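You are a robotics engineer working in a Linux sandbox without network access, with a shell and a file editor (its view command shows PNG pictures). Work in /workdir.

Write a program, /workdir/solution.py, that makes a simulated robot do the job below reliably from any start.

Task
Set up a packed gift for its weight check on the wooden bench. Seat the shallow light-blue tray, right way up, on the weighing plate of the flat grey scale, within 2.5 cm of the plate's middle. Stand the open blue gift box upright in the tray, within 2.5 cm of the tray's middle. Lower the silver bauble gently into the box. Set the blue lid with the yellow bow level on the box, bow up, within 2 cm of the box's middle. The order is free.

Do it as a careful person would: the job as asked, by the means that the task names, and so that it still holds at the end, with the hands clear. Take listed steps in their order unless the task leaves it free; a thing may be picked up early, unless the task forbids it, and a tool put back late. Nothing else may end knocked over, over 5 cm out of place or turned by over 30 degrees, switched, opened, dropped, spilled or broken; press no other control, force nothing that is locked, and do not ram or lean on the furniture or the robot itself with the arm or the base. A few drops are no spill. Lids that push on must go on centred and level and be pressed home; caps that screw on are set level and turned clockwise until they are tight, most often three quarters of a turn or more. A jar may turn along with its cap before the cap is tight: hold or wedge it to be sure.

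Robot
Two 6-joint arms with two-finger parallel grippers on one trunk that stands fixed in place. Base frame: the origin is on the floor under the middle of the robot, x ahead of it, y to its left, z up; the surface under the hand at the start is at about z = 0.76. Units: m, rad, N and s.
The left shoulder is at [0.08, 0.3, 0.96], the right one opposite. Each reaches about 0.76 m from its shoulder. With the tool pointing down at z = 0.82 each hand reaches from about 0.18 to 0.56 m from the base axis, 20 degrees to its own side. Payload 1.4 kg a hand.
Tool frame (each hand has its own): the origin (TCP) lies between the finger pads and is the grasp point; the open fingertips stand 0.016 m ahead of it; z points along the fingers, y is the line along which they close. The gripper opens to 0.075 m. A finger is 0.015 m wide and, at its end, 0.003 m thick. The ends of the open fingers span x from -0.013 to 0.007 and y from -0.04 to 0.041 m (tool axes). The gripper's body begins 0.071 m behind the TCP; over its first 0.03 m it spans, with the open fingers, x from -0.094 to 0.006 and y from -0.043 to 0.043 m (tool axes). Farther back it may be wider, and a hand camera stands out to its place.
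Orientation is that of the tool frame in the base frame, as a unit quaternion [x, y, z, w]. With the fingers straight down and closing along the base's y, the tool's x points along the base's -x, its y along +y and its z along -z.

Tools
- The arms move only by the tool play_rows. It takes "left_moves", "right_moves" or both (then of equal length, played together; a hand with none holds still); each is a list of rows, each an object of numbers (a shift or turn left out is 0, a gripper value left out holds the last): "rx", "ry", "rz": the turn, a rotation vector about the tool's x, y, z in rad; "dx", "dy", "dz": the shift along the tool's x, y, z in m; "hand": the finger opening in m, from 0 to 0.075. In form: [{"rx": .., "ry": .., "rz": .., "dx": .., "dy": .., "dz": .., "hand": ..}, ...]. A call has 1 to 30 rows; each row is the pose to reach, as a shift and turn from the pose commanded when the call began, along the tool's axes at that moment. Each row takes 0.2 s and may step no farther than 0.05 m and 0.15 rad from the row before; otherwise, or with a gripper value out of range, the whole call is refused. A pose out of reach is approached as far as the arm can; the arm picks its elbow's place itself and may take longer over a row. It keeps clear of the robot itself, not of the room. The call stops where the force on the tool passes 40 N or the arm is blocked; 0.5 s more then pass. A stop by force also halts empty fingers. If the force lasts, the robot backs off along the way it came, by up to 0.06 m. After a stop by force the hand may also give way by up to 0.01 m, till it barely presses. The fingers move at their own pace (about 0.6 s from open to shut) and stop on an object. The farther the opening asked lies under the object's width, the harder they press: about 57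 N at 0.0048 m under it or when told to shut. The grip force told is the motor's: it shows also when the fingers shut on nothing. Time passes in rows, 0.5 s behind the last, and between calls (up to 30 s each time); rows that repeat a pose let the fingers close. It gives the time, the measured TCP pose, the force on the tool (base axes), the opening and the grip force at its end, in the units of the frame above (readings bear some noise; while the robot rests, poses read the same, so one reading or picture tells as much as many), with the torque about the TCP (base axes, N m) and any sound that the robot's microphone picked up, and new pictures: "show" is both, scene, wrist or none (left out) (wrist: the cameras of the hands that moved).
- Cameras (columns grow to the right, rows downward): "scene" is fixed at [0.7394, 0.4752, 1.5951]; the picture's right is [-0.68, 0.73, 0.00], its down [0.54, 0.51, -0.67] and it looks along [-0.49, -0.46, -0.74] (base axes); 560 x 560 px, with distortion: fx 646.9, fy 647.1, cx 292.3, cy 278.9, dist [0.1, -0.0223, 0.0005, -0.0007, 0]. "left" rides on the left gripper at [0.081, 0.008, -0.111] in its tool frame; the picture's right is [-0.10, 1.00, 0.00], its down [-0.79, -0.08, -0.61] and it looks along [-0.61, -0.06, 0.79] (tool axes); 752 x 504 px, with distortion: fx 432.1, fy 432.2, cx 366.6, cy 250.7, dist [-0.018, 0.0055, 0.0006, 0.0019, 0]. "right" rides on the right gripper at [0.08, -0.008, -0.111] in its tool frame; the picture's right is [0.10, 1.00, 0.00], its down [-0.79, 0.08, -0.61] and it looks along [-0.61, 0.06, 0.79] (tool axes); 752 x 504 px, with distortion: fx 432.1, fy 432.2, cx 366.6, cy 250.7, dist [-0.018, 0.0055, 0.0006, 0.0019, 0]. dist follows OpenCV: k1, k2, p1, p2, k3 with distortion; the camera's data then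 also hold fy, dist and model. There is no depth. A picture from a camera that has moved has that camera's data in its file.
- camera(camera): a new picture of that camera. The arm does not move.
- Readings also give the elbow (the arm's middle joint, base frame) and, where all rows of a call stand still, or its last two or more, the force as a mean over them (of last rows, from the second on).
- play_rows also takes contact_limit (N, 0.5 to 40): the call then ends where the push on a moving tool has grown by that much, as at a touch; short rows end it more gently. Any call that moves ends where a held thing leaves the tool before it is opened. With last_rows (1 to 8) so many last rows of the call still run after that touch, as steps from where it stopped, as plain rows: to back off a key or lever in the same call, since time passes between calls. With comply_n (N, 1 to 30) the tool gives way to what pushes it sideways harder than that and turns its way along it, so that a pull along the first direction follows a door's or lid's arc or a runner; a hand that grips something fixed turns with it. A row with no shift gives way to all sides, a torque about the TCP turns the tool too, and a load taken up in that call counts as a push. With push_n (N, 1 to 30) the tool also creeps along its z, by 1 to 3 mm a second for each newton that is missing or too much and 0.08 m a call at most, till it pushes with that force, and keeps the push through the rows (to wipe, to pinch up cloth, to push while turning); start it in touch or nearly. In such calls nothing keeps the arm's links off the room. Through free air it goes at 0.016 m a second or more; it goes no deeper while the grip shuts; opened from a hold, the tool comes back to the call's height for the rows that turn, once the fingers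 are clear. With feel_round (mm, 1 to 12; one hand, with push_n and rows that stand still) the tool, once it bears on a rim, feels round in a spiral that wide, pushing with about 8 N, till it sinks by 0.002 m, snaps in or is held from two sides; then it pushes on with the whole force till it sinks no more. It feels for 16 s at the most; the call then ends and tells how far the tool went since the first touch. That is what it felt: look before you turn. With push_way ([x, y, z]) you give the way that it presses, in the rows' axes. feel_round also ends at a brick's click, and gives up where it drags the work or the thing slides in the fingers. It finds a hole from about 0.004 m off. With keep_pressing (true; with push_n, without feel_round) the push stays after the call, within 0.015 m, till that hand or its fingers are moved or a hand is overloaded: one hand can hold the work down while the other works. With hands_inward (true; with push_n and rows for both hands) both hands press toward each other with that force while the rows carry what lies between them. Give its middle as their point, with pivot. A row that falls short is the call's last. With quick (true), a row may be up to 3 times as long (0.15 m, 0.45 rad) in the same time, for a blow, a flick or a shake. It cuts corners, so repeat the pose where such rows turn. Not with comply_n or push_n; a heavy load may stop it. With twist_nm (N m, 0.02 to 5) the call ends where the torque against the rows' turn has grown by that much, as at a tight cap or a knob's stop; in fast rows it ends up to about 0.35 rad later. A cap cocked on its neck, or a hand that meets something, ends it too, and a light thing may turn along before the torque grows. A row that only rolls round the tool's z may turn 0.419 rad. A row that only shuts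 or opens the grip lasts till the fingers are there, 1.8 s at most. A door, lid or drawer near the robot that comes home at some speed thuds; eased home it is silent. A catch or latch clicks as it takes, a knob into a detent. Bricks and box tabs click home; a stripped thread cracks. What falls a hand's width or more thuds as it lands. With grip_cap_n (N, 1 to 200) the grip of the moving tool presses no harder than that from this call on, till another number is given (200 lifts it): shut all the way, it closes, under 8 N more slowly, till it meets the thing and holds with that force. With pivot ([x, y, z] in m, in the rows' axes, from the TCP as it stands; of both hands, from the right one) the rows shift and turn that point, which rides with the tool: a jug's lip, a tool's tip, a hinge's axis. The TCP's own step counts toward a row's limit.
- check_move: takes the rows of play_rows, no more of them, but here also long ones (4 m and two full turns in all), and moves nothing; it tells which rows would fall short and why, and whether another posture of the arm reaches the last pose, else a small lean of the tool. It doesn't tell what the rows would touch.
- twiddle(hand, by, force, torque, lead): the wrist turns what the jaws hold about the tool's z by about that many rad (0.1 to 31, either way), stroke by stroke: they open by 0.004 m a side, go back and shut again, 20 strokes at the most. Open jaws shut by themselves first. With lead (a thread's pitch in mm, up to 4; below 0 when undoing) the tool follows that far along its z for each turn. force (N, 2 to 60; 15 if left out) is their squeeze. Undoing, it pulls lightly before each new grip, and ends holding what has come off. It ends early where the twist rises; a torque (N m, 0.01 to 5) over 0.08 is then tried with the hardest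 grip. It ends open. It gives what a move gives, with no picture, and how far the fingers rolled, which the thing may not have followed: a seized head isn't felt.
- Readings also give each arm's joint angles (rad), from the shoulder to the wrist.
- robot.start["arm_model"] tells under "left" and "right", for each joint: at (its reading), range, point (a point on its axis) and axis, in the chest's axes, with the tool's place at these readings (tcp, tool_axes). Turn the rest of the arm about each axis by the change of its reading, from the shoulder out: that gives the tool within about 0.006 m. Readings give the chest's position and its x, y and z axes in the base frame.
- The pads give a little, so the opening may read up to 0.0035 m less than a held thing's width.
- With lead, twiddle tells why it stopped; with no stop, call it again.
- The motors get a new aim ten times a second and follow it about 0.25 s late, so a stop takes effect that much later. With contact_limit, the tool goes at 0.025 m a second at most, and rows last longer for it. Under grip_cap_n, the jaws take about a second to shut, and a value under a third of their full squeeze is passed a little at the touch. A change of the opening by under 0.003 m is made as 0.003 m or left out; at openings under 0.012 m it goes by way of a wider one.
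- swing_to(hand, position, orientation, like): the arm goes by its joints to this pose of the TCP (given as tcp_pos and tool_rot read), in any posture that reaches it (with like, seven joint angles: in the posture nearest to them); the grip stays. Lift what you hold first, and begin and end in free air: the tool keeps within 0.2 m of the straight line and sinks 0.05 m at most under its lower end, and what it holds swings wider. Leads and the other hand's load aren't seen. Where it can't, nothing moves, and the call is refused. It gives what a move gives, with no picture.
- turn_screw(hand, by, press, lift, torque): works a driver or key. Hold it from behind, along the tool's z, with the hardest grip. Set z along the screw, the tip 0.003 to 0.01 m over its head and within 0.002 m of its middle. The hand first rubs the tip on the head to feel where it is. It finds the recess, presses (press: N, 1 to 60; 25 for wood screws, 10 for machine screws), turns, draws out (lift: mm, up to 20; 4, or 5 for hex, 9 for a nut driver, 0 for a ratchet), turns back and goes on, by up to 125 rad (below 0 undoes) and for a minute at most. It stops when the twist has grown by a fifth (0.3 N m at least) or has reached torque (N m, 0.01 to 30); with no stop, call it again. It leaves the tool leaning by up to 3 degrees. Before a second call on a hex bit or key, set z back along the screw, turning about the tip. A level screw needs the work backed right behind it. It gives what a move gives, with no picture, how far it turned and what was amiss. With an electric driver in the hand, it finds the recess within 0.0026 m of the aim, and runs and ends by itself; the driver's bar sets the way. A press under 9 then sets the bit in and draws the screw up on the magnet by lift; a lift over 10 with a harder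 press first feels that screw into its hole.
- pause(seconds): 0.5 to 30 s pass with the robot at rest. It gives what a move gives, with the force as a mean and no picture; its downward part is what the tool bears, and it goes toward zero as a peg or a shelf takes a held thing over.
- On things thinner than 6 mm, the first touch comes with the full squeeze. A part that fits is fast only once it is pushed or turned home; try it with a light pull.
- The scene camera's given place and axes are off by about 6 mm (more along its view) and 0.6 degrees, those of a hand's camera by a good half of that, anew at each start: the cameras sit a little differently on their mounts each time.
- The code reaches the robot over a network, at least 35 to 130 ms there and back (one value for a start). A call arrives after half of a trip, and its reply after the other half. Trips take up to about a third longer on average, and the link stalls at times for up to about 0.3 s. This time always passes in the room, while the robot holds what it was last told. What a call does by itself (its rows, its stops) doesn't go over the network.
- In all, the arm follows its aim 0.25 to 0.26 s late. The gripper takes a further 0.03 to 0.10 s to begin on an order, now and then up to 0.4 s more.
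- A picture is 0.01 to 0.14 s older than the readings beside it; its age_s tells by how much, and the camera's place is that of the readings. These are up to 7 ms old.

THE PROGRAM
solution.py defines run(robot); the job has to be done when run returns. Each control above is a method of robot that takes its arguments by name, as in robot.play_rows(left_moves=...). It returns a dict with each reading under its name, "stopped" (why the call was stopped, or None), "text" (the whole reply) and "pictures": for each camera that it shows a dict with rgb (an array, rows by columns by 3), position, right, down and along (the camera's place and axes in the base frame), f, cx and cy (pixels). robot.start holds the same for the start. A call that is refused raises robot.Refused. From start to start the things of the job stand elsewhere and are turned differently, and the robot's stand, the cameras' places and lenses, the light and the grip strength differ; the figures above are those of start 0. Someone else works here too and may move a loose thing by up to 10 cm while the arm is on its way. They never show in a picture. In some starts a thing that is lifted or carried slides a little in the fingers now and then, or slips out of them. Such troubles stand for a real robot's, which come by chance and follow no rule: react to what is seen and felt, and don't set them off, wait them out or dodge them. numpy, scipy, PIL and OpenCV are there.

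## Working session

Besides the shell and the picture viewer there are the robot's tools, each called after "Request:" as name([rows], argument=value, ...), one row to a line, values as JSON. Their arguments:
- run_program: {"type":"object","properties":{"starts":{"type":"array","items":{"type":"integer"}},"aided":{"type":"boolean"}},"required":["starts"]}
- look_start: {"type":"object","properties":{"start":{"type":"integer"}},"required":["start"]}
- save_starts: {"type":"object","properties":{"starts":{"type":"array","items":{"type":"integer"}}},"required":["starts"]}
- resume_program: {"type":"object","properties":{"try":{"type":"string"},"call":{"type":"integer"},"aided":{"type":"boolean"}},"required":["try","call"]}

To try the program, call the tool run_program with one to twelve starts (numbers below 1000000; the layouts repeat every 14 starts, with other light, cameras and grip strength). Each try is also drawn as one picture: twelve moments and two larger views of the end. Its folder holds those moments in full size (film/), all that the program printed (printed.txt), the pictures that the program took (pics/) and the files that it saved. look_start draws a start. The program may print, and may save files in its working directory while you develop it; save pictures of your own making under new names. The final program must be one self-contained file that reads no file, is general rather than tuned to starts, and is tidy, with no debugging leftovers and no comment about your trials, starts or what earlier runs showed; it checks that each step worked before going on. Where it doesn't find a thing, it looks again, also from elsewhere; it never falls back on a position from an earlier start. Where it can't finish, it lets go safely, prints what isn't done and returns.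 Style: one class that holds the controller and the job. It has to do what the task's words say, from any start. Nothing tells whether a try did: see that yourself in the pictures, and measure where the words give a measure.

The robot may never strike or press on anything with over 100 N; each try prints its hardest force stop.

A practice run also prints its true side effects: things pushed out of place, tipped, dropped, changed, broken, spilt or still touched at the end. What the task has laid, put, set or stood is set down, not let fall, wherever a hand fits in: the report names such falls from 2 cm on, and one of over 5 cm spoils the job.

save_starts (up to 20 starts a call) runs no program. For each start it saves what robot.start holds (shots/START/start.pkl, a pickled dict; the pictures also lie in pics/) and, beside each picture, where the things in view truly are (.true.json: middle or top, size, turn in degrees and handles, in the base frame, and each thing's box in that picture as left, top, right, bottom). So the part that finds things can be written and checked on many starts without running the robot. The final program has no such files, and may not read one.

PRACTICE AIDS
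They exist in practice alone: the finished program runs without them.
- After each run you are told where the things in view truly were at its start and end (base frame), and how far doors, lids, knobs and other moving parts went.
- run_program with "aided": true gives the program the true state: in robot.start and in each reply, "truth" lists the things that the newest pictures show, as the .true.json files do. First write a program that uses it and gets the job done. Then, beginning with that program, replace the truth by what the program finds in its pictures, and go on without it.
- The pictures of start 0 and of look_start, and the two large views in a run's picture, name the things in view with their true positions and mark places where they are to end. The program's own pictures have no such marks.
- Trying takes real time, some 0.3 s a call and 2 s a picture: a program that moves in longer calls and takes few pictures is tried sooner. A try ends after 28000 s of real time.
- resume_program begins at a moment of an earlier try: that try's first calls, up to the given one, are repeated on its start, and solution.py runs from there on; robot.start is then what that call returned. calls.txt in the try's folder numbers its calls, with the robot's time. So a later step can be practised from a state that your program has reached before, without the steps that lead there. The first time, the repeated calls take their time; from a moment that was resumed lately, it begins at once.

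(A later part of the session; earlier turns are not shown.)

```bash
cd /workdir && cat src/d_core.py
```

```text
# ---------------------------------------------------------------- the controller and the job

# Standard deviations (m, rad) of what the readings and the cameras' data may be off by.
ARM_ERRORS = np.r_[[0.03] * 6, np.repeat([0.008, 0.04, 0.004, 0.02], 3)]
ARM_PLAY = np.repeat([0.0012, 0.006], 3)
SCENE_ERRORS, MOUNT_ERRORS = np.repeat([0.007, 0.011], 3), np.array([0.003, 0.003, 0.004, 0.006, 0.006, 0.006])
FIT_ERRORS = np.repeat([0.0003, 0.002], 3)
STANDING = np.array([0.02, 0.02, 0.0004, 0.002, 0.002, 0.2])

SHAKEN, PUSHED = np.repeat([0.001, 0.012], 3), np.array([0.003, 0.003, 0.001, 0.008, 0.008, 0.025])
LOOSE, ASTRAY = np.repeat([0.004, 0.05], 3), np.repeat([0.014, 0.16], 3)

SEARCH_ORDER = ("scale", "box", "tray", "lid", "bauble")
LOOKOUTS = ((0.62, 0.16), (0.55, -0.2), (0.4, 0.3), (0.36, -0.02), (0.62, -0.02), (0.35, -0.3))
PARK_HEIGHT, BACK, ROUNDS = BENCH_Z + 0.22, 0.04, 14

# How much a miss of the hand counts, along and about the base's axes.
MISS_WEIGHTS = np.array([1.0, 1.0, 0.6, 0.04, 0.04, 0.1])


def fellow(hand):
    return HANDS[hand == "left"]


def easing(steps):
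    """The shares of a move at its rows, slow toward the end, for a move that is so many full steps long."""
    count = 4 + int(2 * steps)
    share = np.linspace(0, 1, count + 1)[[0, *range(count + 1)], None]
    return share ** 2 * (6 - 8 * share + 3 * share ** 2)


def learn_drag(arm, ways, lag, travel):
    """A Kalman update of each joint's sag and friction from how far it stayed behind its aim."""
    arm.drag_spread[:, 0, 0] += JOINT_FRICTION ** 2 * (0.005 + 0.5 * min(travel, 0.5))
    slope = np.c_[np.ones(6), ways] * (np.abs(ways) > 0.99)[:, None]
    shared = np.einsum("jab,jb->ja", arm.drag_spread, slope)
    gain = shared / (np.sum(slope * shared, 1) + JOINT_JERK ** 2)[:, None]
    arm.drag += gain * (lag - np.sum(slope * arm.drag, 1))[:, None]
    arm.drag = np.clip(arm.drag, np.outer(JOINT_FRICTION, [-2.5, 0.3]), np.outer(JOINT_FRICTION, [2.5, 2]))
    arm.drag_spread -= gain[:, :, None] * shared[:, None, :]


def crowding(clearance):
    """A cost that grows as a hand comes near to things, and is infinite where it would touch them."""
    return np.where(clearance > 0.004, 2 * ramp(clearance, 0.025, 0.004) ** 2, np.inf)


class Trouble(Exception):
    """A step did not work out and has to be taken again."""


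class GiftJob:
    """Keeps one joint estimate of the arms' errors, the cameras and the things, and does the job with it."""

    def __init__(self, robot):
        self.robot, self.readings, self.views = robot, dict(robot.start), {}
        start = robot.start
        chest = pose(start["chest position"], np.transpose(start["chest axes"]))
        sizes = dict(left=24, right=24, scene=6, left_camera=6, right_camera=6, **dict.fromkeys(SHAPES, 6))
        self.slots = {name: slice(end - size, end) for (name, size), end in zip(sizes.items(), np.cumsum(list(sizes.values())))}
        self.spread = np.zeros((sum(sizes.values()),) * 2)
        self.frames, self.arms, self.vouched, self.placed = {}, {}, set(), set()
        self.taken_at, self.attempts = None, Counter()
        self.assume("scene", camera_pose(start["pictures"]["scene"]), SCENE_ERRORS)
        for hand in HANDS:
            arm = self.arms[hand] = make_arm(start["arm_model"][hand], chest)
            self.note_readings(hand)
            arm.aim, arm.mount = arm.read, inverse(arm.read) @ camera_pose(start["pictures"][hand])
            arm.errors, arm.mounted = np.zeros(24), False
            arm.drag, arm.drag_spread = np.c_[np.zeros(6), JOINT_FRICTION], np.eye(2) * (JOINT_FRICTION[:, None, None] * [1, 0.3]) ** 2
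            self.spread[self.slots[hand], self.slots[hand]] = np.diag(np.r_[ARM_ERRORS, ARM_PLAY] ** 2)
            self.assume(hand + "_camera", arm.mount, MOUNT_ERRORS, hand)

    # ------------------------------------------------------------ the estimate

    def assume(self, name, T, deviations, parent=None):
        """Begins the estimate of a frame anew, at T in its parent's frame."""
        slot = self.slots[name]
        self.frames[name] = SimpleNamespace(pose=T, parent=parent)
        self.spread[slot], self.spread[:, slot] = 0, 0
        self.loosen(name, deviations)

    def loosen(self, name, deviations):
        """Allows for a thing having moved; a ball's turning is not followed."""
        slot = self.slots[name]
        self.spread[slot, slot] += np.diag(np.square(deviations) * np.repeat([1, 1e-6 if name == "bauble" else 1], 3))

    def attach(self, name, parent):
        """From now on a thing rides with this hand or thing, or with none."""
        T, slope = self.relation(parent, name)
        change = np.eye(len(self.spread))
        change[self.slots[name]] = slope
        self.spread = change @ self.spread @ change.T
        self.frames[name] = SimpleNamespace(pose=T, parent=parent)

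    def frame(self, name):
        """Where a hand, camera or thing truly is, and how that depends on the estimate's unknowns."""
        slope = np.zeros((6, len(self.spread)))
        if name is None:
            return np.eye(4), slope
        if name in HANDS:
            arm = self.arms[name]
            offsets, bend, shift, play = arm.errors.reshape(4, 6)
            T, jacobian, _ = arm_chain(arm, arm.joints + offsets)
            slope[:, self.slots[name]] = np.hstack([jacobian, in_axes_of(T), np.eye(6), np.eye(6)])
            return nudged(T @ nudged(np.eye(4), bend), shift + play), slope
        own = self.frames[name]
        parent, slope = self.frame(own.parent)
        T = parent @ own.pose
        slope = lever(T[:3, 3] - parent[:3, 3]) @ slope
        slope[:, self.slots[name]] += in_axes_of(parent)
        return T, slope

    def where(self, name):
        return self.frame(name)[0]

    def relation(self, base, name):
        """The pose of one frame in another, and how that depends on the estimate's unknowns."""
        (B, base_slope), (T, slope) = self.frame(base), self.frame(name)
        return inverse(B) @ T, in_axes_of(B).T @ (slope - lever(T[:3, 3] - B[:3, 3]) @ base_slope)

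    def doubt(self, base, name):
        """The standard deviation of one frame's place in another, along the worst direction."""
        slope = self.relation(base, name)[1][:3]
        return np.sqrt(np.linalg.eigvalsh(slope @ self.spread @ slope.T)[-1])

    def things(self, *but):
        return {name: self.where(name) for name in SHAPES if name in self.frames and name not in but}

    def held_by(self, hand):
        return next((name for name in self.things() if self.frames[name].parent == hand), None)

    def innovation(self, camera, name, fit):
        """What a fit adds to the estimate: its error, that error's slope in the unknowns, its noise and its weight."""
        basis, sharpness = np.linalg.qr(fit.slope)
        guess, slope = self.relation(camera, name)
        slope, noise = sharpness @ slope, np.eye(6) + sharpness @ np.diag(FIT_ERRORS ** 2) @ sharpness.T
        error = basis.T @ fit.error - sharpness @ difference(guess, fit.pose)
        return error, slope, noise, np.linalg.inv(slope @ self.spread @ slope.T + noise)

    def absorb(self, camera, name, fit):
        """An iterated Kalman update with an edge fit."""
        total = np.zeros(len(self.spread))
        for _ in range(3):
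            error, slope, noise, weight = self.innovation(camera, name, fit)
            gain = self.spread @ slope.T @ weight
            step = gain @ (error + slope @ total) - total
            total += step
            for other, frame in self.frames.items():
                frame.pose = nudged(frame.pose, step[self.slots[other]])
            for hand, arm in self.arms.items():
                arm.errors += step[self.slots[hand]]
        keep = np.eye(len(total)) - gain @ slope
        self.spread = keep @ self.spread @ keep.T + gain @ noise @ gain.T

    def rest(self, name, base, height):
        """Takes in that a thing lies flat at this height on another."""
        T = self.relation(base, name)[0]
        self.absorb(base, name, SimpleNamespace(pose=flat_pose(*T[:2, 3], height, yaw_of(T)), error=np.zeros(6),
                                                slope=np.diag([0, 0, 1, 1, 1, 0] / STANDING)))

    def age_play(self, hand, way):
        """The play in an arm's joints is forgotten as the hand travels."""
        kept, play = np.exp(-way / 0.08), slice(self.slots[hand].stop - 6, self.slots[hand].stop)
        self.arms[hand].errors[-6:] *= kept
        self.spread[play] *= kept
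        self.spread[:, play] *= kept
        self.spread[play, play] += np.diag(ARM_PLAY ** 2) * (1 - kept ** 2)

    # ------------------------------------------------------------ looking

    def look(self, *cameras):
        for camera in cameras:
            self.take(camera, self.robot.camera(camera=camera)["pictures"][camera])

    def take(self, camera, picture):
        """Makes a picture the camera's current view and refines the estimate with all that it shows."""
        view = self.views[camera] = make_view(picture)
        view.camera, view.seen = camera + "_camera" * (camera in HANDS), {}
        if camera in HANDS:
            self.note_creep(camera, camera_pose(picture) @ inverse(self.arms[camera].mount))
        if camera in HANDS and not self.arms[camera].mounted and self.gap(camera) > 0.072:
            guess, slope = self.relation(view.camera, camera)
            fit = fit_edges(view, finger_shape(OPEN), guess, guess, slope @ self.spread @ slope.T,
                            lambda T, places, outline: np.zeros_like(outline), (30, 20, 12, 6, 3))
            if fit is not None and fit.good.sum() > 0.8 * fit.edges.total:
                self.absorb(view.camera, camera, fit)
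                self.arms[camera].mounted = True
        for hand in HANDS:
            T, _ = self.relation(view.camera, hand)
            solids = gripper_solids(self.gap(hand))
            if hand != camera:
                solids += WRIST_SOLIDS + [apply(inverse(self.where(hand)), link) for link in arm_links(self.arms[hand])]
            cover(view, [apply(T, solid) for solid in solids])
        self.track([view], self.things())

    def others_in(self, view, name):
        back = inverse(self.where(view.camera))
        return {other: back @ T for other, T in self.things(name).items()}

    def best_fit(self, view, name):
        """The best edge fit of a thing about where it is taken to be."""
        guess, slope = self.relation(view.camera, name)
        if not project(view, apply(guess, SHAPES[name].spots[1]))[1].any():
            return None
        spread, others = 2 * slope @ self.spread @ slope.T + np.diag(2 * FIT_ERRORS) ** 2, self.others_in(view, name)
        fit = fit_thing(view, name, guess, guess, spread, others, 6)
        if convincing(fit) and fit.share > 0.85:
            return fit
        nearest = max(np.linalg.norm(guess[:3, 3]) - SHAPES[name].half.min(), 0.06)
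        reach = np.clip(3 * np.sqrt(np.diag(spread) @ np.repeat([1, 0.005], 3) / 3) / nearest * view.focal[0], 8, 50)
        start, _ = climb_colours(view, name, guess, spread, others)
        return max(fit, fit_thing(view, name, guess, guess, spread, others, reach),
                   fit_thing(view, name, start, guess, spread, others, max(8, reach / 2)), key=merit_of)

    def track(self, views, names):
        """Takes in the fits of these things, the best first. A weak fit counts only where it was to be expected."""
        pairs = [(view, name) for view in views for name in names if name not in view.seen]
        merits = [merit_of(self.best_fit(view, name)) for view, name in pairs] if len(pairs) > 1 else [0] * len(pairs)
        for view, name in (pairs[i] for i in np.argsort(merits)[::-1]):
            fit = self.best_fit(view, name)
            if not convincing(fit):
                continue
            error, _, _, weight = self.innovation(view.camera, name, fit)
            fit.surprise = error @ weight @ error
            if fit.strong and fit.surprise > 30:
                self.loosen(name, LOOSE)
            if fit.strong or fit.surprise < 20 and self.doubt(view.camera, name) < 0.007:
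                self.absorb(view.camera, name, fit)
                view.seen[name] = fit
                if fit.strong and view.camera != "scene":
                    self.vouched.add(name)

    def seen(self, name):
        return any(name in view.seen for view in self.views.values())

    def is_sunk(self, name):
        """Whether the estimate has a thing reach down into the bench."""
        return depth_among({}, apply(self.where(name), thing_points(name))) > 0.012

    def remember(self):
        return deepcopy((self.frames, self.arms, self.spread, self.vouched))

    def forget_since(self, memory, name):
        """Goes back to a remembered estimate, as if the current views had not shown this thing."""
        self.frames, self.arms, self.spread, self.vouched = deepcopy(memory)
        for view in self.views.values():
            view.seen.pop(name, None)

    def seek_near(self, name):
        """Seeks a thing in the current views about where it was, at any lean; says whether it was found."""
        memory = self.remember()
        for deviations in (LOOSE, ASTRAY):
            self.loosen(name, deviations)
            self.track(self.views.values(), [name])
            if self.seen(name) and not self.is_sunk(name):
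                return True
            self.forget_since(memory, name)
        return False

    def sightings(self, name):
        """The upright poses, anywhere within reach, at which the current views seem to show a thing."""
        radius = SHAPES[name].radius
        step = 0.01 if radius else 0.02
        places = np.array([(x, y, BENCH_Z) for x in np.arange(0.14, 0.88, step) for y in np.arange(-0.6, 0.6, step)])
        places = places[np.min([np.linalg.norm(places - arm.points[0], axis=1) for arm in self.arms.values()], axis=0) < 0.78]
        places[:, 2] = floor_at(name, self.things(name), places) + radius
        found = []
        for view in self.views.values():
            camera, slope = self.frame(view.camera)

            def spread_at(place):
                moved, back = lever(place - camera[:3, 3]) @ slope, in_axes_of(camera).T
                return back @ (np.diag(0.6 * STANDING) ** 2 + moved @ self.spread @ moved.T) @ back.T

            found += seek_thing(view, name, camera, places, spread_at, self.others_in(view, name))
        return found

    def seek(self, name):
        """Seeks a thing in the current views, upright anywhere or at any lean near where it was; says whether it was found."""
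        guesses = [(T, STANDING) for T in self.sightings(name)] + [(T, ASTRAY) for other, T in self.things().items() if other == name]
        memory = self.remember()

        def suppose(T, deviations):
            self.forget_since(memory, name)
            self.assume(name, T, deviations)
            self.vouched.discard(name)
            self.track(self.views.values(), [name])
            merit = sum(merit_of(view.seen.get(name) or self.best_fit(view, name)) for view in self.views.values())
            return merit if self.seen(name) and not self.is_sunk(name) else 0

        merits = [suppose(*guess) for guess in guesses]
        if max(merits, default=0) > (45 if SHAPES[name].radius else 60):
            suppose(*guesses[np.argmax(merits)])
        else:
            self.forget_since(memory, name)
        return self.seen(name)

    # ------------------------------------------------------------ moving

    def note_readings(self, hand):
        """Takes in the joint angles, sharpened by the reading of the tool's pose."""
        arm, joints = self.arms[hand], np.array(self.readings[hand + "_joint angles"])[DRIVEN]
        arm.read = pose(self.readings[hand + "_tcp_pos"], Rotation.from_quat(self.readings[hand + "_tool_rot"]).as_matrix())
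        T, jacobian, _ = arm_chain(arm, joints)
        weight = np.repeat([8.0, 1.0], 3)
        arm.joints = joints + np.linalg.lstsq(np.vstack([jacobian * weight[:, None], np.eye(6)]),
                                              np.r_[difference(arm.read, T) * weight, np.zeros(6)], rcond=None)[0]

    def note_creep(self, hand, read):
        """Takes in a later reading of the pose of a tool at rest."""
        arm = self.arms[hand]
        arm.joints = arm.joints + np.linalg.lstsq(arm_chain(arm, arm.joints)[1], difference(read, arm.read), rcond=0.01)[0]
        arm.read = read

    def gap(self, hand):
        return self.readings[hand + "_finger_gap"]

    def play(self, hand, aims, gap=None, **options):
        """Plays one call of rows and takes in its readings."""
        arm, before = self.arms[hand], self.arms[hand].read
        steps = difference(inverse(arm.aim) @ aims, np.eye(4))
        rows = [dict(zip(("dx", "dy", "dz", "rx", "ry", "rz"), step.tolist())) for step in steps]
        if gap is not None:
            rows = [dict(row, hand=float(gap)) for row in rows]
        self.readings = self.robot.play_rows(**{hand + "_moves": rows}, **options)
        for each in HANDS:
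            self.note_readings(each)
        self.age_play(hand, apart(before, arm.read))
        self.views.clear()
        arm.aim = aims[-1]
        if self.readings["stopped"] or "out of reach" in self.readings["text"] or apart(arm.aim, arm.read) > 0.04:
            arm.aim = arm.read
            arm.drag_spread[:, 0, 0] += JOINT_FRICTION ** 2
            raise Trouble(f"the {hand} arm did not finish its move ({self.readings['stopped'] or 'it fell short'})")

    def joints_for(self, hand, goals, start=None):
        """The joint readings at which the fingers truly are at these poses, and how far each falls short."""
        arm = self.arms[hand]
        offsets, bend, shift, play = arm.errors.reshape(4, 6)
        joints, short = arm_solve(arm, nudged(goals, -shift - play) @ inverse(nudged(np.eye(4), bend)),
                                  arm.joints + offsets if start is None else start)
        return joints - offsets, short

    def glide(self, hand, goal, pace=0.03, free=True):
        self.sweep(hand, between(self.where(hand), goal), pace, free=free)

    def sweep(self, hand, way, pace=0.03, gap=None, free=True):
        """Moves the fingers along a row of poses; `free` says that they meet nothing on the way."""
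        joints, moves = self.joints_for(hand, way)[0], difference(way[1:], way[:-1])
        steps = np.max([np.linalg.norm(moves[:, :3], axis=1) / pace, np.linalg.norm(moves[:, 3:], axis=1) / 0.1,
                        np.abs(np.diff(joints, axis=0)).max(1) / min(5 * pace, 0.12)], axis=0)
        steps = np.r_[0, np.cumsum(steps)]
        self.follow(hand, np.hstack([np.interp(easing(steps[-1]) * steps[-1], steps, joint) for joint in joints.T]), gap, free)

    def follow(self, hand, path, gap=None, free=True):
        """Takes the joints along a path. Each is led by its sag and by the friction against its motion."""
        arm, first = self.arms[hand], self.arms[hand].joints
        scale = burden(arm, arm_chain(arm, path)[0])
        sag, friction = arm.drag.T
        ways = [np.clip(((arm_solve(arm, arm.aim, first)[0] - first) / scale[0] - sag) / friction, -1, 1)]
        for step in np.diff(path, axis=0):
            ways.append(np.clip(ways[-1] + step / 0.0004, -1, 1))
        ways = np.array([(ways[0] + ways[3]) / 2] + ways[3:] + 2 * ways[-1:]) * (np.ptp(path, axis=0) > 1e-6)
        led = path + scale * (sag + ways * friction)
        for aims in np.array_split(arm_chain(arm, led)[0], -(-len(led) // 30)):
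            self.play(hand, aims, gap)
        if free:
            learn_drag(arm, ways[-1], (led[-1] - arm.joints) / scale[-1], np.abs(arm.joints - first).max())

    def miss(self, hand, goal, point):
        """How far a point that rides with the hand is from where the goal puts it, and how the joints change that."""
        arm, T = self.arms[hand], self.where(hand)
        slope = lever(T[:3, :3] @ point) @ arm_chain(arm, arm.joints)[1]
        return MISS_WEIGHTS * difference(goal @ pose(point), T @ pose(point)), MISS_WEIGHTS[:, None] * slope

    def settle(self, hand, goal, tolerance, point=np.zeros(3), pace=0.012, tries=5):
        """Brings a point that rides with the hand to its goal. The shoulder sticks most, so it rests if it can."""
        for _ in range(tries):
            error, slope = self.miss(hand, goal, point)
            if np.linalg.norm(error) < tolerance:
                break
            step = np.insert(np.linalg.lstsq(np.delete(slope, 1, 1), error, rcond=None)[0], 1, 0)
            if np.linalg.norm(error - slope @ step) < 0.7 * tolerance and np.abs(step).max() < 0.06:
                self.follow(hand, self.arms[hand].joints + step * easing(np.abs(step).max() / 0.02))
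            else:
                self.glide(hand, goal, pace)
        return np.linalg.norm(self.miss(hand, goal, point)[0])

    def set_fingers(self, hand, gap, rows=2, **options):
        self.play(hand, np.tile(self.arms[hand].aim, (rows, 1, 1)), gap, **options)
```

```bash
cd /workdir && cat src/e_plan.py
```

```text
    # ------------------------------------------------------------ planning

    def strain(self, hand, goals):
        """A cost for each pose that grows as a joint nears its end, and is infinite out of reach."""
        arm = self.arms[hand]
        joints, short = self.joints_for(hand, goals, arm.at)
        margin = np.minimum(joints - np.maximum(arm.limits[0], [-9, -9, 0.45, -9, 0.25, -9]), arm.limits[1] - joints).min(-1)
        return np.where((short < 5e-4) & (margin > 0.06), 0.06 / np.clip(margin, 0.06, 0.6) - 0.1, np.inf)

    def clearance(self, points, things, hand=None):
        """The least distance of each set of points from these things, and from the hand's fellow."""
        distances = [distance_to(name, T, points) for name, T in things.items()]
        if hand:
            other = self.arms[fellow(hand)]
            forearm = np.linspace(*arm_chain(other, other.joints)[2][2:4], 6)
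            distances.append(distance_to("hand", self.where(fellow(hand)), points) - 0.04)
            distances += [np.linalg.norm(points - place, axis=-1) - 0.085 for place in forearm]
        return np.min(distances + [np.full(points.shape[:-1], 1.0)], axis=(0, -1))

    def cost_along(self, hand, tools, things, gap):
        """The cost of each row of tool poses: of the worst strain in it, and of the least room among these things."""
        cost = np.zeros(len(tools))
        for column in tools.swapaxes(0, 1):
            open_ = np.isfinite(cost)
            if open_.any():
                cost[open_] = np.maximum(cost[open_], self.strain(hand, column[open_]))
        points, open_ = hand_points(gap), np.isfinite(cost)
        placed = apply_each(tools[open_].reshape(-1, 4, 4), points)
        room = np.minimum(self.clearance(placed, things, hand), placed[:, points[:, 2] < -0.03, 2].min(1) - BENCH_Z)
        cost[open_] += crowding(room.reshape(-1, tools.shape[1]).min(1))
        return 2 * cost

    def choose_way(self, name, hand, grips, costs):
        """The best of these grips (with their costs so far) and the best way to bring a thing onto its base with it."""
        base = self.where(BASES[name])
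        homeward = apply(inverse(base), self.arms[hand].points[0])[:2]
        ways = ways_in(name, yaw_of(inverse(base) @ self.where(name)), homeward / np.linalg.norm(homeward))
        stages = np.array([[way.poses[0], nudged(way.poses[1], difference(*way.poses[:2]) / 2), *way.poses[-2:]] for way in ways])
        tools = base @ stages[:, None] @ grips[None, :, None]
        things = self.things(name, *[BASES[name]] * (name != "bauble"))
        total = self.cost_along(hand, tools.reshape(-1, *tools.shape[2:]), things, PARTING[name]).reshape(len(ways), -1)
        total += costs + np.array([[way.cost] for way in ways])
        i, j = np.unravel_index(total.argmin(), total.shape)
        return SimpleNamespace(cost=total[i, j], hand=hand, grip=grips[j], way=ways[i])

    def choose_grip(self, name):
        """The best hand, grip and way for bringing a thing to its place."""
        grips, awkward = grips_on(name)
        tools = self.where(name) @ grips
        raised = shifted(tools, UP * RISE[name])
        tools = np.stack([tools, raised, raised @ pose((0, 0, -BACK))], 1)
        plans = []
        for hand in HANDS:
            costs = awkward + self.cost_along(hand, tools, self.things(name), OPENING[name]) + 0.3 * self.attempts[name, hand]
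            chosen = np.argsort(costs)[:np.isfinite(costs).sum()]
            if len(chosen):
                plans.append(self.choose_way(name, hand, grips[chosen], costs[chosen]))
        if not any(np.isfinite(plan.cost) for plan in plans):
            raise Trouble(f"no hand can bring the {name} to its place")
        return min(plans, key=lambda plan: plan.cost)

    def bulk(self, hand, gap=0.0):
        """Points (tool frame) that fill a hand and what it holds."""
        points, load = hand_points(max(gap, self.gap(hand))), self.held_by(hand)
        return np.vstack([points, apply(self.frames[load].pose, thing_points(load))]) if load else points

    def depth(self, hand):
        """How deep a hand or its load reaches in among the things under it; below 0 where it is over them."""
        return depth_among(self.things(self.held_by(hand)), apply(self.where(hand), self.bulk(hand)))

    def withdraw(self, hand):
        """Lifts a hand out from among things; where it cannot reach straight up, it leans back as it rises."""
        T, rise = self.where(hand), self.depth(hand) + 0.014
        if rise > 0.006:
            outward = (T[:3, 3] - self.arms[hand].points[0]) * [1, 1, 0]
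            outward /= np.linalg.norm(outward)
            goals = nudged(T, np.array([np.r_[UP * rise - outward * back, np.cross(outward, UP) * lean]
                                        for back, lean in ((0, 0), (0, 0.08), (0, 0.16), (0.01, 0.16), (0.03, 0.16))]))
            self.glide(hand, goals[np.argmin(np.minimum(self.strain(hand, goals), 9) + 0.5 * np.arange(len(goals)))], 0.015)

    def route(self, hand, goal, gap):
        """The lowest clear way to a pose: it runs sideways near the robot and reaches out along x."""
        start, points, things = self.where(hand), self.bulk(hand, gap), self.things(self.held_by(hand))

        def room_along(way):
            placed = apply_each(way, points)
            return np.minimum(self.clearance(placed, things, hand), placed[..., 2].min(1) - BENCH_Z + 0.006)

        near, far = sorted((start, goal), key=lambda T: T[0, 3])
        halfway = nudged(start, difference(goal, start) / 2)
        corner = np.array([near[0, 3], far[1, 3], halfway[2, 3]]) - halfway[:3, 3]
        for bend in (1.0, 0.6, 0.0) if np.linalg.norm(corner) > 0.06 else (0.0,):
            middle = shifted(halfway, bend * corner)
            way = np.vstack([[start], between(start, middle), between(middle, goal)[1:], [goal]])
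            wanted = np.min([room_along(way[[end]]) - 0.003 + 0.1 * apart(way, way[end]) for end in (0, -1)], axis=0)
            while way[:, 2, 3].max() < BENCH_Z + 0.36:
                blocked = room_along(way)[1:-1] < np.minimum(wanted, 0.018)[1:-1]
                if not blocked.any():
                    if np.isfinite(self.strain(hand, way[apart(way, start) > 0.02])).all():
                        return way
                    break
                way[:, 2, 3] = taut(way[:, 2, 3] + np.pad(0.007 * (np.convolve(blocked, np.ones(3))[1:-1] > 0), 1))
        raise Trouble(f"the {hand} hand has no clear way")

    def travel(self, hand, goal, gap=None):
        self.withdraw(hand)
        if apart(goal, self.where(hand)) > 0.025:
            self.sweep(hand, self.route(hand, goal, gap or 0.0), gap=gap)
        elif gap and abs(gap - self.gap(hand)) > 0.003:
            self.set_fingers(hand, gap)

    def watch(self, hand, target):
        """Brings a free hand to where its camera has a good, slanting view of a point."""
        arm, mount = self.arms[hand], self.frames[hand + "_camera"].pose
        ahead = target - arm.points[0]
        sight = mount[:3, :3] @ [0, -0.27, 0.96]
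        poses, costs = [], []
        for swing in np.radians([-30, -15, 0, 15, 30]):
            for tilt in np.radians([5, 15, 25, 35, 45]):
                for distance in (0.3, 0.34, 0.38, 0.43, 0.5):
                    axes = hand_axes(np.arctan2(ahead[1], ahead[0]) + swing, tilt)
                    poses.append(pose(target - axes @ (mount[:3, 3] + distance * sight), axes))
                    costs.append(4 * distance + abs(tilt - 0.35) + 0.6 * abs(swing))
        poses = np.array(poses)
        clear = self.clearance(apply_each(poses, hand_points(OPEN)), self.things(), hand)
        costs = costs + self.strain(hand, poses) + crowding(clear / 2.5)
        if not np.isfinite(costs.min()):
            raise Trouble(f"the {hand} hand has no place to watch from")
        self.travel(hand, poses[costs.argmin()], OPEN)

    def park(self, hand):
        side = 1 if hand == "left" else -1
        self.travel(hand, pose((0.27, 0.27 * side, PARK_HEIGHT), hand_axes(-0.3 * side, 0.26)), OPEN)
```

```bash
cd /workdir && cat src/f_job.py; cat devtail.py; cat build.sh empty.py
```

```text
    # ------------------------------------------------------------ finding

    def find(self, name):
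        """Looks for a thing from one place after another, till a hand's camera has vouched for it."""
        targets = [self.where(name)[:3, 3]] if name in self.frames else []
        for target in targets + [np.array([x, y, BENCH_Z]) for x, y in LOOKOUTS]:
            hand = HANDS[int(target[1] < 0)]
            self.park(fellow(hand))
            try:
                self.watch(hand, target)
            except Trouble:
                continue
            self.look(hand)
            if (self.seen(name) or self.seek(name)) and name in self.vouched:
                self.park(hand)
                return
        raise Trouble(f"the {name} is nowhere to be seen")

    def confirm(self, names, *cameras):
        self.look(*cameras)
        for name in names:
            if not self.seen(name) and not self.seek_near(name):
                raise Trouble(f"the {name} is not where it was")

    def is_placed(self, name):
        T = self.relation(BASES[name], name)[0]
        return (np.abs(T[:3, 3] - SEATS[name]) < SLACK[name]).all() and lean_of(T) < LEAN_SLACK[name]

    def is_gone(self, name):
        """Whether the current views show something else where a thing should be."""
        match = 0
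        for view in self.views.values():
            T = self.relation(view.camera, name)[0]
            match += colour_match(view, name, T[None, :3, :3], T[None, :3, 3], self.others_in(view, name))[0][0]
        return match < -0.1

    def survey(self):
        """Clears the hands away, looks at everything and notes which things are in their places."""
        for hand in HANDS:
            self.let_go(hand)
        for hand in sorted(HANDS, key=lambda hand: self.where(hand)[0, 3]):
            self.park(hand)
        self.look("scene", *HANDS)
        built_in = {BASES[name] for name in self.placed} | self.placed
        lost = [name for name in SEARCH_ORDER if not self.seen(name) and (name not in built_in or self.is_gone(name))]
        lost = [name for name in lost if not self.seek(name)]
        for name in SEARCH_ORDER:
            if name in lost or name not in self.vouched:
                self.find(name)
        placed = {name for name in BASES if self.is_placed(name)}
        for name in placed - self.placed:
            self.rest(name, BASES[name], SEATS[name][2])
            self.attach(name, BASES[name])
        self.placed = placed

    # ------------------------------------------------------------ handling

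    def holds(self, hand, name):
        least, most = GRIPPED[name]
        return least <= self.gap(hand) < most and self.readings[hand + "_grip_force"] > 4

    def pick(self, name, hand, grip):
        def above(rise, back=0.0):
            return shifted(self.where(name) @ grip @ pose((0, 0, -back)), UP * rise)

        self.travel(hand, above(RISE[name], BACK), OPENING[name])
        self.confirm([name], "scene", hand)
        for rise, tolerance in ((RISE[name], 0.002), (0.0, 0.0013)):
            for _ in range(3):
                if not np.isfinite(self.cost_along(hand, above(rise)[None, None], self.things(name), OPENING[name])[0]):
                    raise Trouble(f"the {hand} hand cannot get at the {name}")
                self.settle(hand, above(rise), tolerance)
                self.confirm([name], "scene", hand)
                if np.linalg.norm(self.miss(hand, above(rise), np.zeros(3))[0]) < 2 * tolerance:
                    break
            else:
                raise Trouble(f"the {hand} hand does not come to the {name}")
        self.taken_at = self.where(hand)
        self.set_fingers(hand, 0.0, 6, grip_cap_n=SQUEEZE[name])
        self.loosen(name, LOOSE)
        self.attach(name, hand)
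        if not self.holds(hand, name):
            raise Trouble(f"the {hand} hand did not get hold of the {name}")
        self.glide(hand, shifted(self.where(hand), UP * 0.02), 0.012)
        self.loosen(name, LOOSE)
        self.confirm([name], "scene", hand)

    def tool_for(self, name, place):
        """The hand's pose that has a held thing at this place in the frame of its base."""
        return self.where(BASES[name]) @ place @ inverse(self.frames[name].pose)

    def steer(self, name, hand, way, stage, cameras, tolerance):
        """Brings a held thing to a stage of its way, by what the cameras show of it and its base."""
        def aim():
            return self.tool_for(name, way.poses[stage]), apply(self.frames[name].pose, way.lead)

        for _ in range(4):
            goal, lead = aim()
            self.settle(hand, goal, tolerance, lead)
            self.loosen(name, SHAKEN)
            self.confirm([] if name == "bauble" and stage else [name], *cameras)
            if not self.seen(BASES[name]) and self.is_gone(BASES[name]):
                raise Trouble(f"the {BASES[name]} is not where it was")
            if np.linalg.norm(self.miss(hand, *aim())[0]) < 1.7 * tolerance:
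                return
        raise Trouble(f"the {name} does not come over its place")

    def touch_down(self, hand, goal):
        """Lowers a held thing till it bears; at the goal it would just touch."""
        for depth in (0.002, 0.004, 0.006):
            self.glide(hand, shifted(goal, -UP * depth), 0.005, free=False)
            if self.where(hand)[2, 3] < goal[2, 3] + 0.001:
                break

    def fit_in(self, name, hand, way, cameras):
        """Slides a leaning thing till its low side bears and brings it level; says whether it went in."""
        base = self.where(BASES[name])
        for place in way.poses[2:4]:
            self.glide(hand, base @ place @ inverse(self.frames[name].pose), 0.004, free=False)
        self.loosen(name, LOOSE / 2)
        for under in self.placed:
            self.loosen(under, PUSHED)
        self.confirm([name], *cameras)
        T = self.relation(BASES[name], name)[0]
        return (np.abs(T[:2, 3] - SEATS[name][:2]) < SLACK[name][:2]).all() and lean_of(T) < LEAN_SLACK[name]

    def release(self, name, hand):
        self.set_fingers(hand, min(max(PARTING[name], self.gap(hand) + 0.012), OPEN), 3)
        self.attach(name, None)
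        self.loosen(name, LOOSE)
        self.withdraw(hand)

    def bring(self, name):
        plan = self.choose_grip(name)
        hand, base, close_fit = plan.hand, BASES[name], name in ("box", "lid")
        self.attempts[name, hand] += 1
        self.pick(name, hand, plan.grip)
        plan = self.choose_way(name, hand, inverse(self.frames[name].pose)[None], 0.0)
        if not np.isfinite(plan.cost):
            raise Trouble(f"the {name} hangs so that it cannot be brought to its place")
        way, cameras = plan.way, ("scene", hand)
        self.travel(hand, self.tool_for(name, way.poses[0]))
        self.loosen(name, LOOSE / 2)
        self.look(*cameras)
        if close_fit or not self.seen(name) or not self.seen(base):
            self.watch(fellow(hand), apply(self.where(base), SEATS[name]))
            cameras = ("scene", fellow(hand))
            self.confirm([name, base], *cameras)
        for _ in range(3):
            self.steer(name, hand, way, 0, cameras, 0.002)
            self.steer(name, hand, way, 1, cameras, 0.0014 if close_fit else 0.002)
            if not close_fit or self.fit_in(name, hand, way, cameras):
                break
        else:
            raise Trouble(f"the {name} does not go in")
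        self.touch_down(hand, self.tool_for(name, way.poses[-1]))
        self.release(name, hand)
        self.look(*cameras)

    def let_go(self, hand):
        """Sets down what a hand still holds: where it was taken up if there is a way there, else where it is."""
        name = self.held_by(hand)
        if name and self.holds(hand, name):
            with suppress(Trouble):
                self.park(fellow(hand))
                self.travel(hand, shifted(self.taken_at, UP * RISE[name]))
            self.touch_down(hand, shifted(self.where(hand), UP * min(self.depth(hand), 0)))
            self.release(name, hand)
        elif name:
            self.release(name, hand)
            T = self.where(name)
            floor = floor_at(name, self.things(name), T[None, :3, 3])[0] + SHAPES[name].radius
            self.assume(name, flat_pose(*T[:2, 3], floor, yaw_of(T)), 2 * LOOSE)
            self.vouched.discard(name)

    # ------------------------------------------------------------ the job

    def say(self, text):
        print(text)

    def begin(self):
        for camera, picture in self.robot.start["pictures"].items():
            self.take(camera, picture)
        for name in SEARCH_ORDER:
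            self.seek(name)

    def run(self):
        self.begin()
        for rounds_left in range(ROUNDS, -1, -1):
            try:
                self.survey()
                waiting = [name for name in BASES if name not in self.placed]
                if not waiting or not rounds_left:
                    break
                self.bring(waiting[0])
            except (Trouble, self.robot.Refused) as trouble:
                self.say(f"Trouble: {trouble}.")
        waiting = [name for name in BASES if name not in self.placed]
        self.say(f"Not in place: {', '.join(waiting)}." if waiting else "The gift is packed and stands on the scale.")


def run(robot):
    GiftJob(robot).run()

import pickle, time
RESUME=None
np.set_printoptions(precision=1, suppress=True, linewidth=200)
NAMES={'weighing tray':'tray','gift box':'box','box lid':'lid','parcel scale':'scale','round bauble':'bauble'}
class Spy:
    def __init__(s,robot):
        s.r=robot;s.start=robot.start;s.Refused=robot.Refused;s.n=0;s.truth=robot.start.get('truth');s.log=[];s.pics=3
    def __getattr__(s,name):
        def f(**k):
            o=getattr(s.r,name)(**k);s.n+=1;s.pics+=len(o.get('pictures') or {})
            if o.get('truth'):s.truth=o['truth']
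            s.log.append((name,k,{a:b for a,b in o.items() if a!='pictures'}))
            return o
        return f
def mmdeg(d):return np.r_[d[:3]*1000,np.degrees(d[3:])]
class DevJob(GiftJob):
    def __init__(s,robot):
        s.f=open('dev.txt','w',buffering=1);spy=Spy(robot)
        if RESUME:spy.start=pickle.load(open('/workdir/shots/0/start.pkl','rb'))
        super().__init__(spy);s.grip=np.eye(4)
    def p(s,*a):print('#%d'%s.robot.n,*a,file=s.f)
    def say(s,t):s.p('SAY',t);print(t)
    def take(s,camera,picture):
        state=pickle.dumps((s.frames,s.arms,s.spread,s.readings and {k:v for k,v in s.readings.items() if k!='pictures'}))
        before=s.things()
        super().take(camera,picture);v=s.views[camera];out=''
        pickle.dump((camera,{k:(cv2.imencode('.png',x)[1] if k=='rgb' else x) for k,x in picture.items()},state),open('snap%03d.pkl'%s.robot.n if s.robot.n else 'snap000%s.pkl'%camera,'wb'))
        for n in before:
            if n in v.seen:f=v.seen[n];out+=' %s:%d/%d/%.2f/%.2f/s%.0f'%(n,f.count,f.against,f.share,f.hue,f.surprise)
            else:
                f=s.best_fit(v,n)
                if f is not None:out+=' (%s:%d/%d/%.2f/%.2f)'%(n,f.count,f.against,f.share,f.hue)
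        s.p('look',camera,'pic',s.robot.pics-1,out)
    def truth(s,*names):
        for t in s.robot.truth or ():
            n=NAMES.get(t['name'])
            if n in names and 'centre' in t:
                e=''
                if n in s.frames:
                    T=s.where(n);e='est %s yaw %.1f lean %.1f'%(T[:3,3]*1000,np.degrees(yaw_of(T)),np.degrees(lean_of(T)))
                s.p('   truth',n,t['centre'],t['foot_top_z'],t['yaw'],t['tilt'],e)
    def sweep(s,hand,way,*a,**k):
        goal=way[-1];d0=apart(goal,s.where(hand))
        try:super().sweep(hand,way,*a,**k)
        finally:s.p('glide',hand,'%.0f'%(d0*1000),'to',(goal[:3,3]*1000).round(),'top %.0f'%(way[:,2,3].max()*1000),'err',mmdeg(difference(s.where(hand),goal)),'F',s.readings[hand+'_force'],'gap',s.gap(hand))
    def set_fingers(s,hand,gap,*a,**k):
        r=super().set_fingers(hand,gap,*a,**k);s.p('fingers',hand,gap,k,'->',s.gap(hand),s.readings[hand+'_grip_force'],r or '');return r
    def choose_grip(s,name,*a,**k):
        p=super().choose_grip(name,*a,**k);T=s.where(name)@p.grip;P=s.where(BASES[name])@p.way.poses[-1];G=P@p.grip;hd=lambda T:np.degrees(np.arctan2(-T[0,1],T[1,1]))
        s.p('PLAN %s %s tilt %.0f hd %.0f>%.0f at %s c%.2f'%(name,p.hand,np.degrees(np.arccos(-T[2,2])),hd(T),hd(G),((G-P)[:2,3]*1000).round(),p.cost));s.grip=p.grip;return p
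    def settle(s,hand,goal,tol,*a,**k):
        n=s.robot.n;r=super().settle(hand,goal,tol,*a,**k);s.p('settle %d calls miss %.1f'%(s.robot.n-n,r*1000));return r
    def confirm(s,names,*c):
        try:super().confirm(names,*c)
        finally:
          if names:
            n=names[0];s.truth(*names)
            if s.frames[n].parent in HANDS:s.p('   in hand',mmdeg(difference(inverse(s.frames[n].pose),s.grip)))
            if len(names)>1 or s.is_placed(n):
                T=s.relation(BASES[n],n)[0];s.p('   rel',n,(T[:3,3]-SEATS[n])*1000,'yaw %.1f lean %.1f doubt %.1f'%(np.degrees(wrapped(yaw_of(T),np.pi/2)),np.degrees(lean_of(T)),1000*s.doubt(BASES[n],n)))
    def fit_in(s,*a):
        r=super().fit_in(*a);s.p('FIT_IN',a[0],r);return r
    def seek_near(s,name):
        r=super().seek_near(name);s.p('seek_near',name,r);return r
    def begin(s):
        if not RESUME:return super().begin()
        import glob
        s.frames,s.arms,s.spread,s.readings,s.vouched,s.placed,s.taken_at=pickle.load(open(glob.glob('/workdir/runs/%s*'%RESUME[0])[0]+'/state%03d.pkl'%RESUME[1],'rb'));s.robot.n=RESUME[1]
    def survey(s):
        pickle.dump((s.frames,s.arms,s.spread,{k:v for k,v in s.readings.items() if k!='pictures'},s.vouched,s.placed,s.taken_at),open('state%03d.pkl'%s.robot.n,'wb'))
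        s.p('SURVEY');super().survey();s.truth(*SHAPES);s.p('placed',s.placed,*['%s %s %.1f'%(n,(s.relation(BASES[n],n)[0][:3,3]-SEATS[n])*1000,np.degrees(lean_of(s.relation(BASES[n],n)[0]))) for n in s.placed])
    def seek(s,name,*a,**k):
        r=super().seek(name,*a,**k);s.p('seek',name,r,s.where(name)[:3,3]*1000 if r else '',[c for c,v in s.views.items() if name in v.seen]);return r
    def done(s):
        pickle.dump(s.robot.log,open('log.pkl','wb'))
def run(robot):
    j=DevJob(robot)
    try:j.run()
    except Exception:
        import traceback;j.p('CRASH',traceback.format_exc());print('CRASH')
    finally:j.done()
#!/bin/bash
# build.sh            -> final solution.py ; build.sh X.py -> with dev harness and X.py
cd /workdir
if [ -z "$1" ]; then cat src/*.py > solution.py; else cat src/*.py devtail.py "$@" > solution.py; fi
python3 -m py_compile solution.py
ROUNDS=7
```

```bash
cd /workdir && cat tmp/t13.py tmp/d.sh; ./build.sh empty.py; time python3 tmp/t13.py
```

```text
exec(open('/workdir/tmp/off.py').read())
def desc(j,n,p):
    T=j.where(n)@p.grip;P=j.where(BASES[n])@p.way.poses[-1];G=P@p.grip
    hd=lambda T:np.degrees(np.arctan2(-T[0,1],T[1,1]))
    el=[j.joints_for(p.hand,X,j.arms[p.hand].at)[0][2] for X in (T,shifted(T,UP*RISE[n]),j.where(BASES[n])@p.way.poses[0]@p.grip,G)]
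    return '%s %s t%.0f hd %.0f>%.0f at %s el %.2f c%.2f|'%(n,p.hand[0],np.degrees(np.arccos(-T[2,2])),hd(T),hd(G),((G-P if n!='bauble' else P-j.where('box'))[:2,3]*1000).round().astype(int),min(el),p.cost)
for i in (map(int,sys.argv[1:]) if sys.argv[1:] else range(14)):
    s=pickle.load(open(f'/workdir/shots/{i}/start.pkl','rb'));j=GiftJob(SimpleNamespace(start=s));TP=start_truth(i)
    for n,T in TP.items():j.assume(n,T,STANDING)
    out='';t=time.time()
    for n,base in BASES.items():
        B=j.where(base)
        try:
            p=j.choose_grip(n);out+=desc(j,n,p);j.assume(n,B@p.way.poses[-1],STANDING)
        except Trouble as e:out+=str(e)+'|';j.assume(n,B@pose(SEATS[n]),STANDING)
    print(i,'%.1f'%(time.time()-t),out)
#!/bin/bash
# d.sh RUNPREFIX from to [grep -v pattern]
awk -v a=$2 -v b=$3 '{n=substr($1,2)+0; if(n>=a&&n<=b)print}' /workdir/runs/$1*/dev.txt | grep -vE "${4:-zzzz}" | cut -c1-${W:-190}
0 17.0 tray l t9 hd -90>-90 at [-68   6] el 0.84 c0.45|box r t29 hd 10>-0 at [-10 -64] el 0.98 c0.55|bauble l t29 hd -23>-23 at [0 0] el 1.09 c0.52|lid l t33 hd -81>-0 at [-10   0] el 1.00 c0.82|
1 12.3 tray l t29 hd -0>-0 at [-10  84] el 1.01 c0.52|box r t37 hd -9>-0 at [-11 -64] el 0.87 c0.78|bauble l t37 hd -4>-4 at [0 0] el 0.91 c0.73|lid r t53 hd 50>-0 at [-13   0] el 1.02 c1.08|
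2 16.5 tray l t21 hd -0>-0 at [-8 83] el 0.90 c0.43|box r t25 hd 16>-0 at [ -9 -64] el 1.06 c0.47|bauble l t33 hd -17>-17 at [0 0] el 0.98 c0.65|lid r t37 hd 79>-0 at [-11   0] el 1.10 c0.83|
3 9.6 tray l t29 hd -0>-0 at [-10  83] el 0.75 c0.85|box r t33 hd -10>0 at [-10 -64] el 0.96 c0.63|bauble l t41 hd -17>-17 at [ 7 -4] el 0.81 c1.12|lid r t45 hd 98>-0 at [-12   0] el 1.02 c1.06|
4 4.2 tray l t41 hd -0>-0 at [-12  83] el 0.81 c0.94|box r t45 hd 19>-0 at [-12 -64] el 1.01 c0.84|bauble l t53 hd -15>-15 at [14 -8] el 0.76 c2.69|lid r t53 hd -3>-0 at [-13   0] el 0.91 c1.07|
5 6.7 tray l t37 hd -0>-0 at [-11  84] el 0.86 c0.85|box r t49 hd -10>0 at [-12 -64] el 0.92 c0.93|bauble l t45 hd -15>-15 at [ 7 -3] el 0.78 c1.54|lid l t53 hd -7>-0 at [-13   0] el 0.97 c1.03|
6 14.4 tray l t29 hd -0>-0 at [-10  84] el 1.01 c0.60|box r t41 hd 22>-0 at [-12 -64] el 1.04 c0.76|bauble l t37 hd -0>-0 at [0 0] el 0.86 c0.77|lid l t45 hd 12>-0 at [-12   0] el 1.08 c0.83|
7 6.7 tray l t29 hd -0>-0 at [-10  84] el 1.01 c0.57|box r t41 hd -7>-0 at [-12 -64] el 1.04 c0.73|bauble l t45 hd -21>-1 at [ 7 -4] el 0.85 c1.11|lid l t45 hd -21>-0 at [-12   0] el 1.08 c0.86|
8 16.1 tray l t17 hd -0>-0 at [-8 84] el 0.96 c0.34|box r t29 hd -12>-0 at [-10 -64] el 0.98 c0.56|bauble l t29 hd -15>-15 at [0 0] el 1.05 c0.51|lid l t37 hd -93>-0 at [-11   0] el 1.15 c0.85|
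9 5.9 tray l t41 hd -0>-0 at [-12  84] el 1.04 c0.72|box r t49 hd -22>-0 at [-12 -64] el 0.92 c0.97|bauble l t45 hd -8>-8 at [ 7 -3] el 0.70 c1.53|lid l t53 hd 26>-0 at [-13   0] el 0.97 c1.09|
10 4.4 tray l t41 hd -0>-0 at [-12  83] el 0.80 c0.88|box r t45 hd -16>-0 at [-12 -64] el 1.01 c0.83|bauble l t53 hd -16>-16 at [14 -8] el 0.76 c2.67|lid r t53 hd 67>-0 at [-13   0] el 0.91 c1.21|
11 13.3 tray l t21 hd -0>-0 at [-8 83] el 0.90 c0.66|box r t33 hd 19>-0 at [-10 -64] el 1.00 c0.63|bauble l t33 hd -12>-12 at [0 0] el 0.94 c0.64|lid r t33 hd -34>-0 at [-10   0] el 0.94 c0.85|
12 13.3 tray l t21 hd -0>-0 at [-8 83] el 0.90 c0.53|box r t25 hd 5>0 at [ -9 -64] el 1.06 c0.45|bauble l t33 hd -13>-13 at [0 0] el 0.95 c0.64|lid r t37 hd 95>-0 at [-11   0] el 1.10 c0.86|
13 6.6 tray l t29 hd -0>-0 at [-10  84] el 1.01 c0.58|box r t41 hd -42>-0 at [-12 -64] el 1.04 c0.81|bauble l t45 hd -11>-1 at [ 7 -4] el 0.79 c1.16|lid l t45 hd -7>-0 at [-12   0] el 1.08 c0.82|
real	2m27.593s
user	2m10.477s
sys	0m17.059s
```

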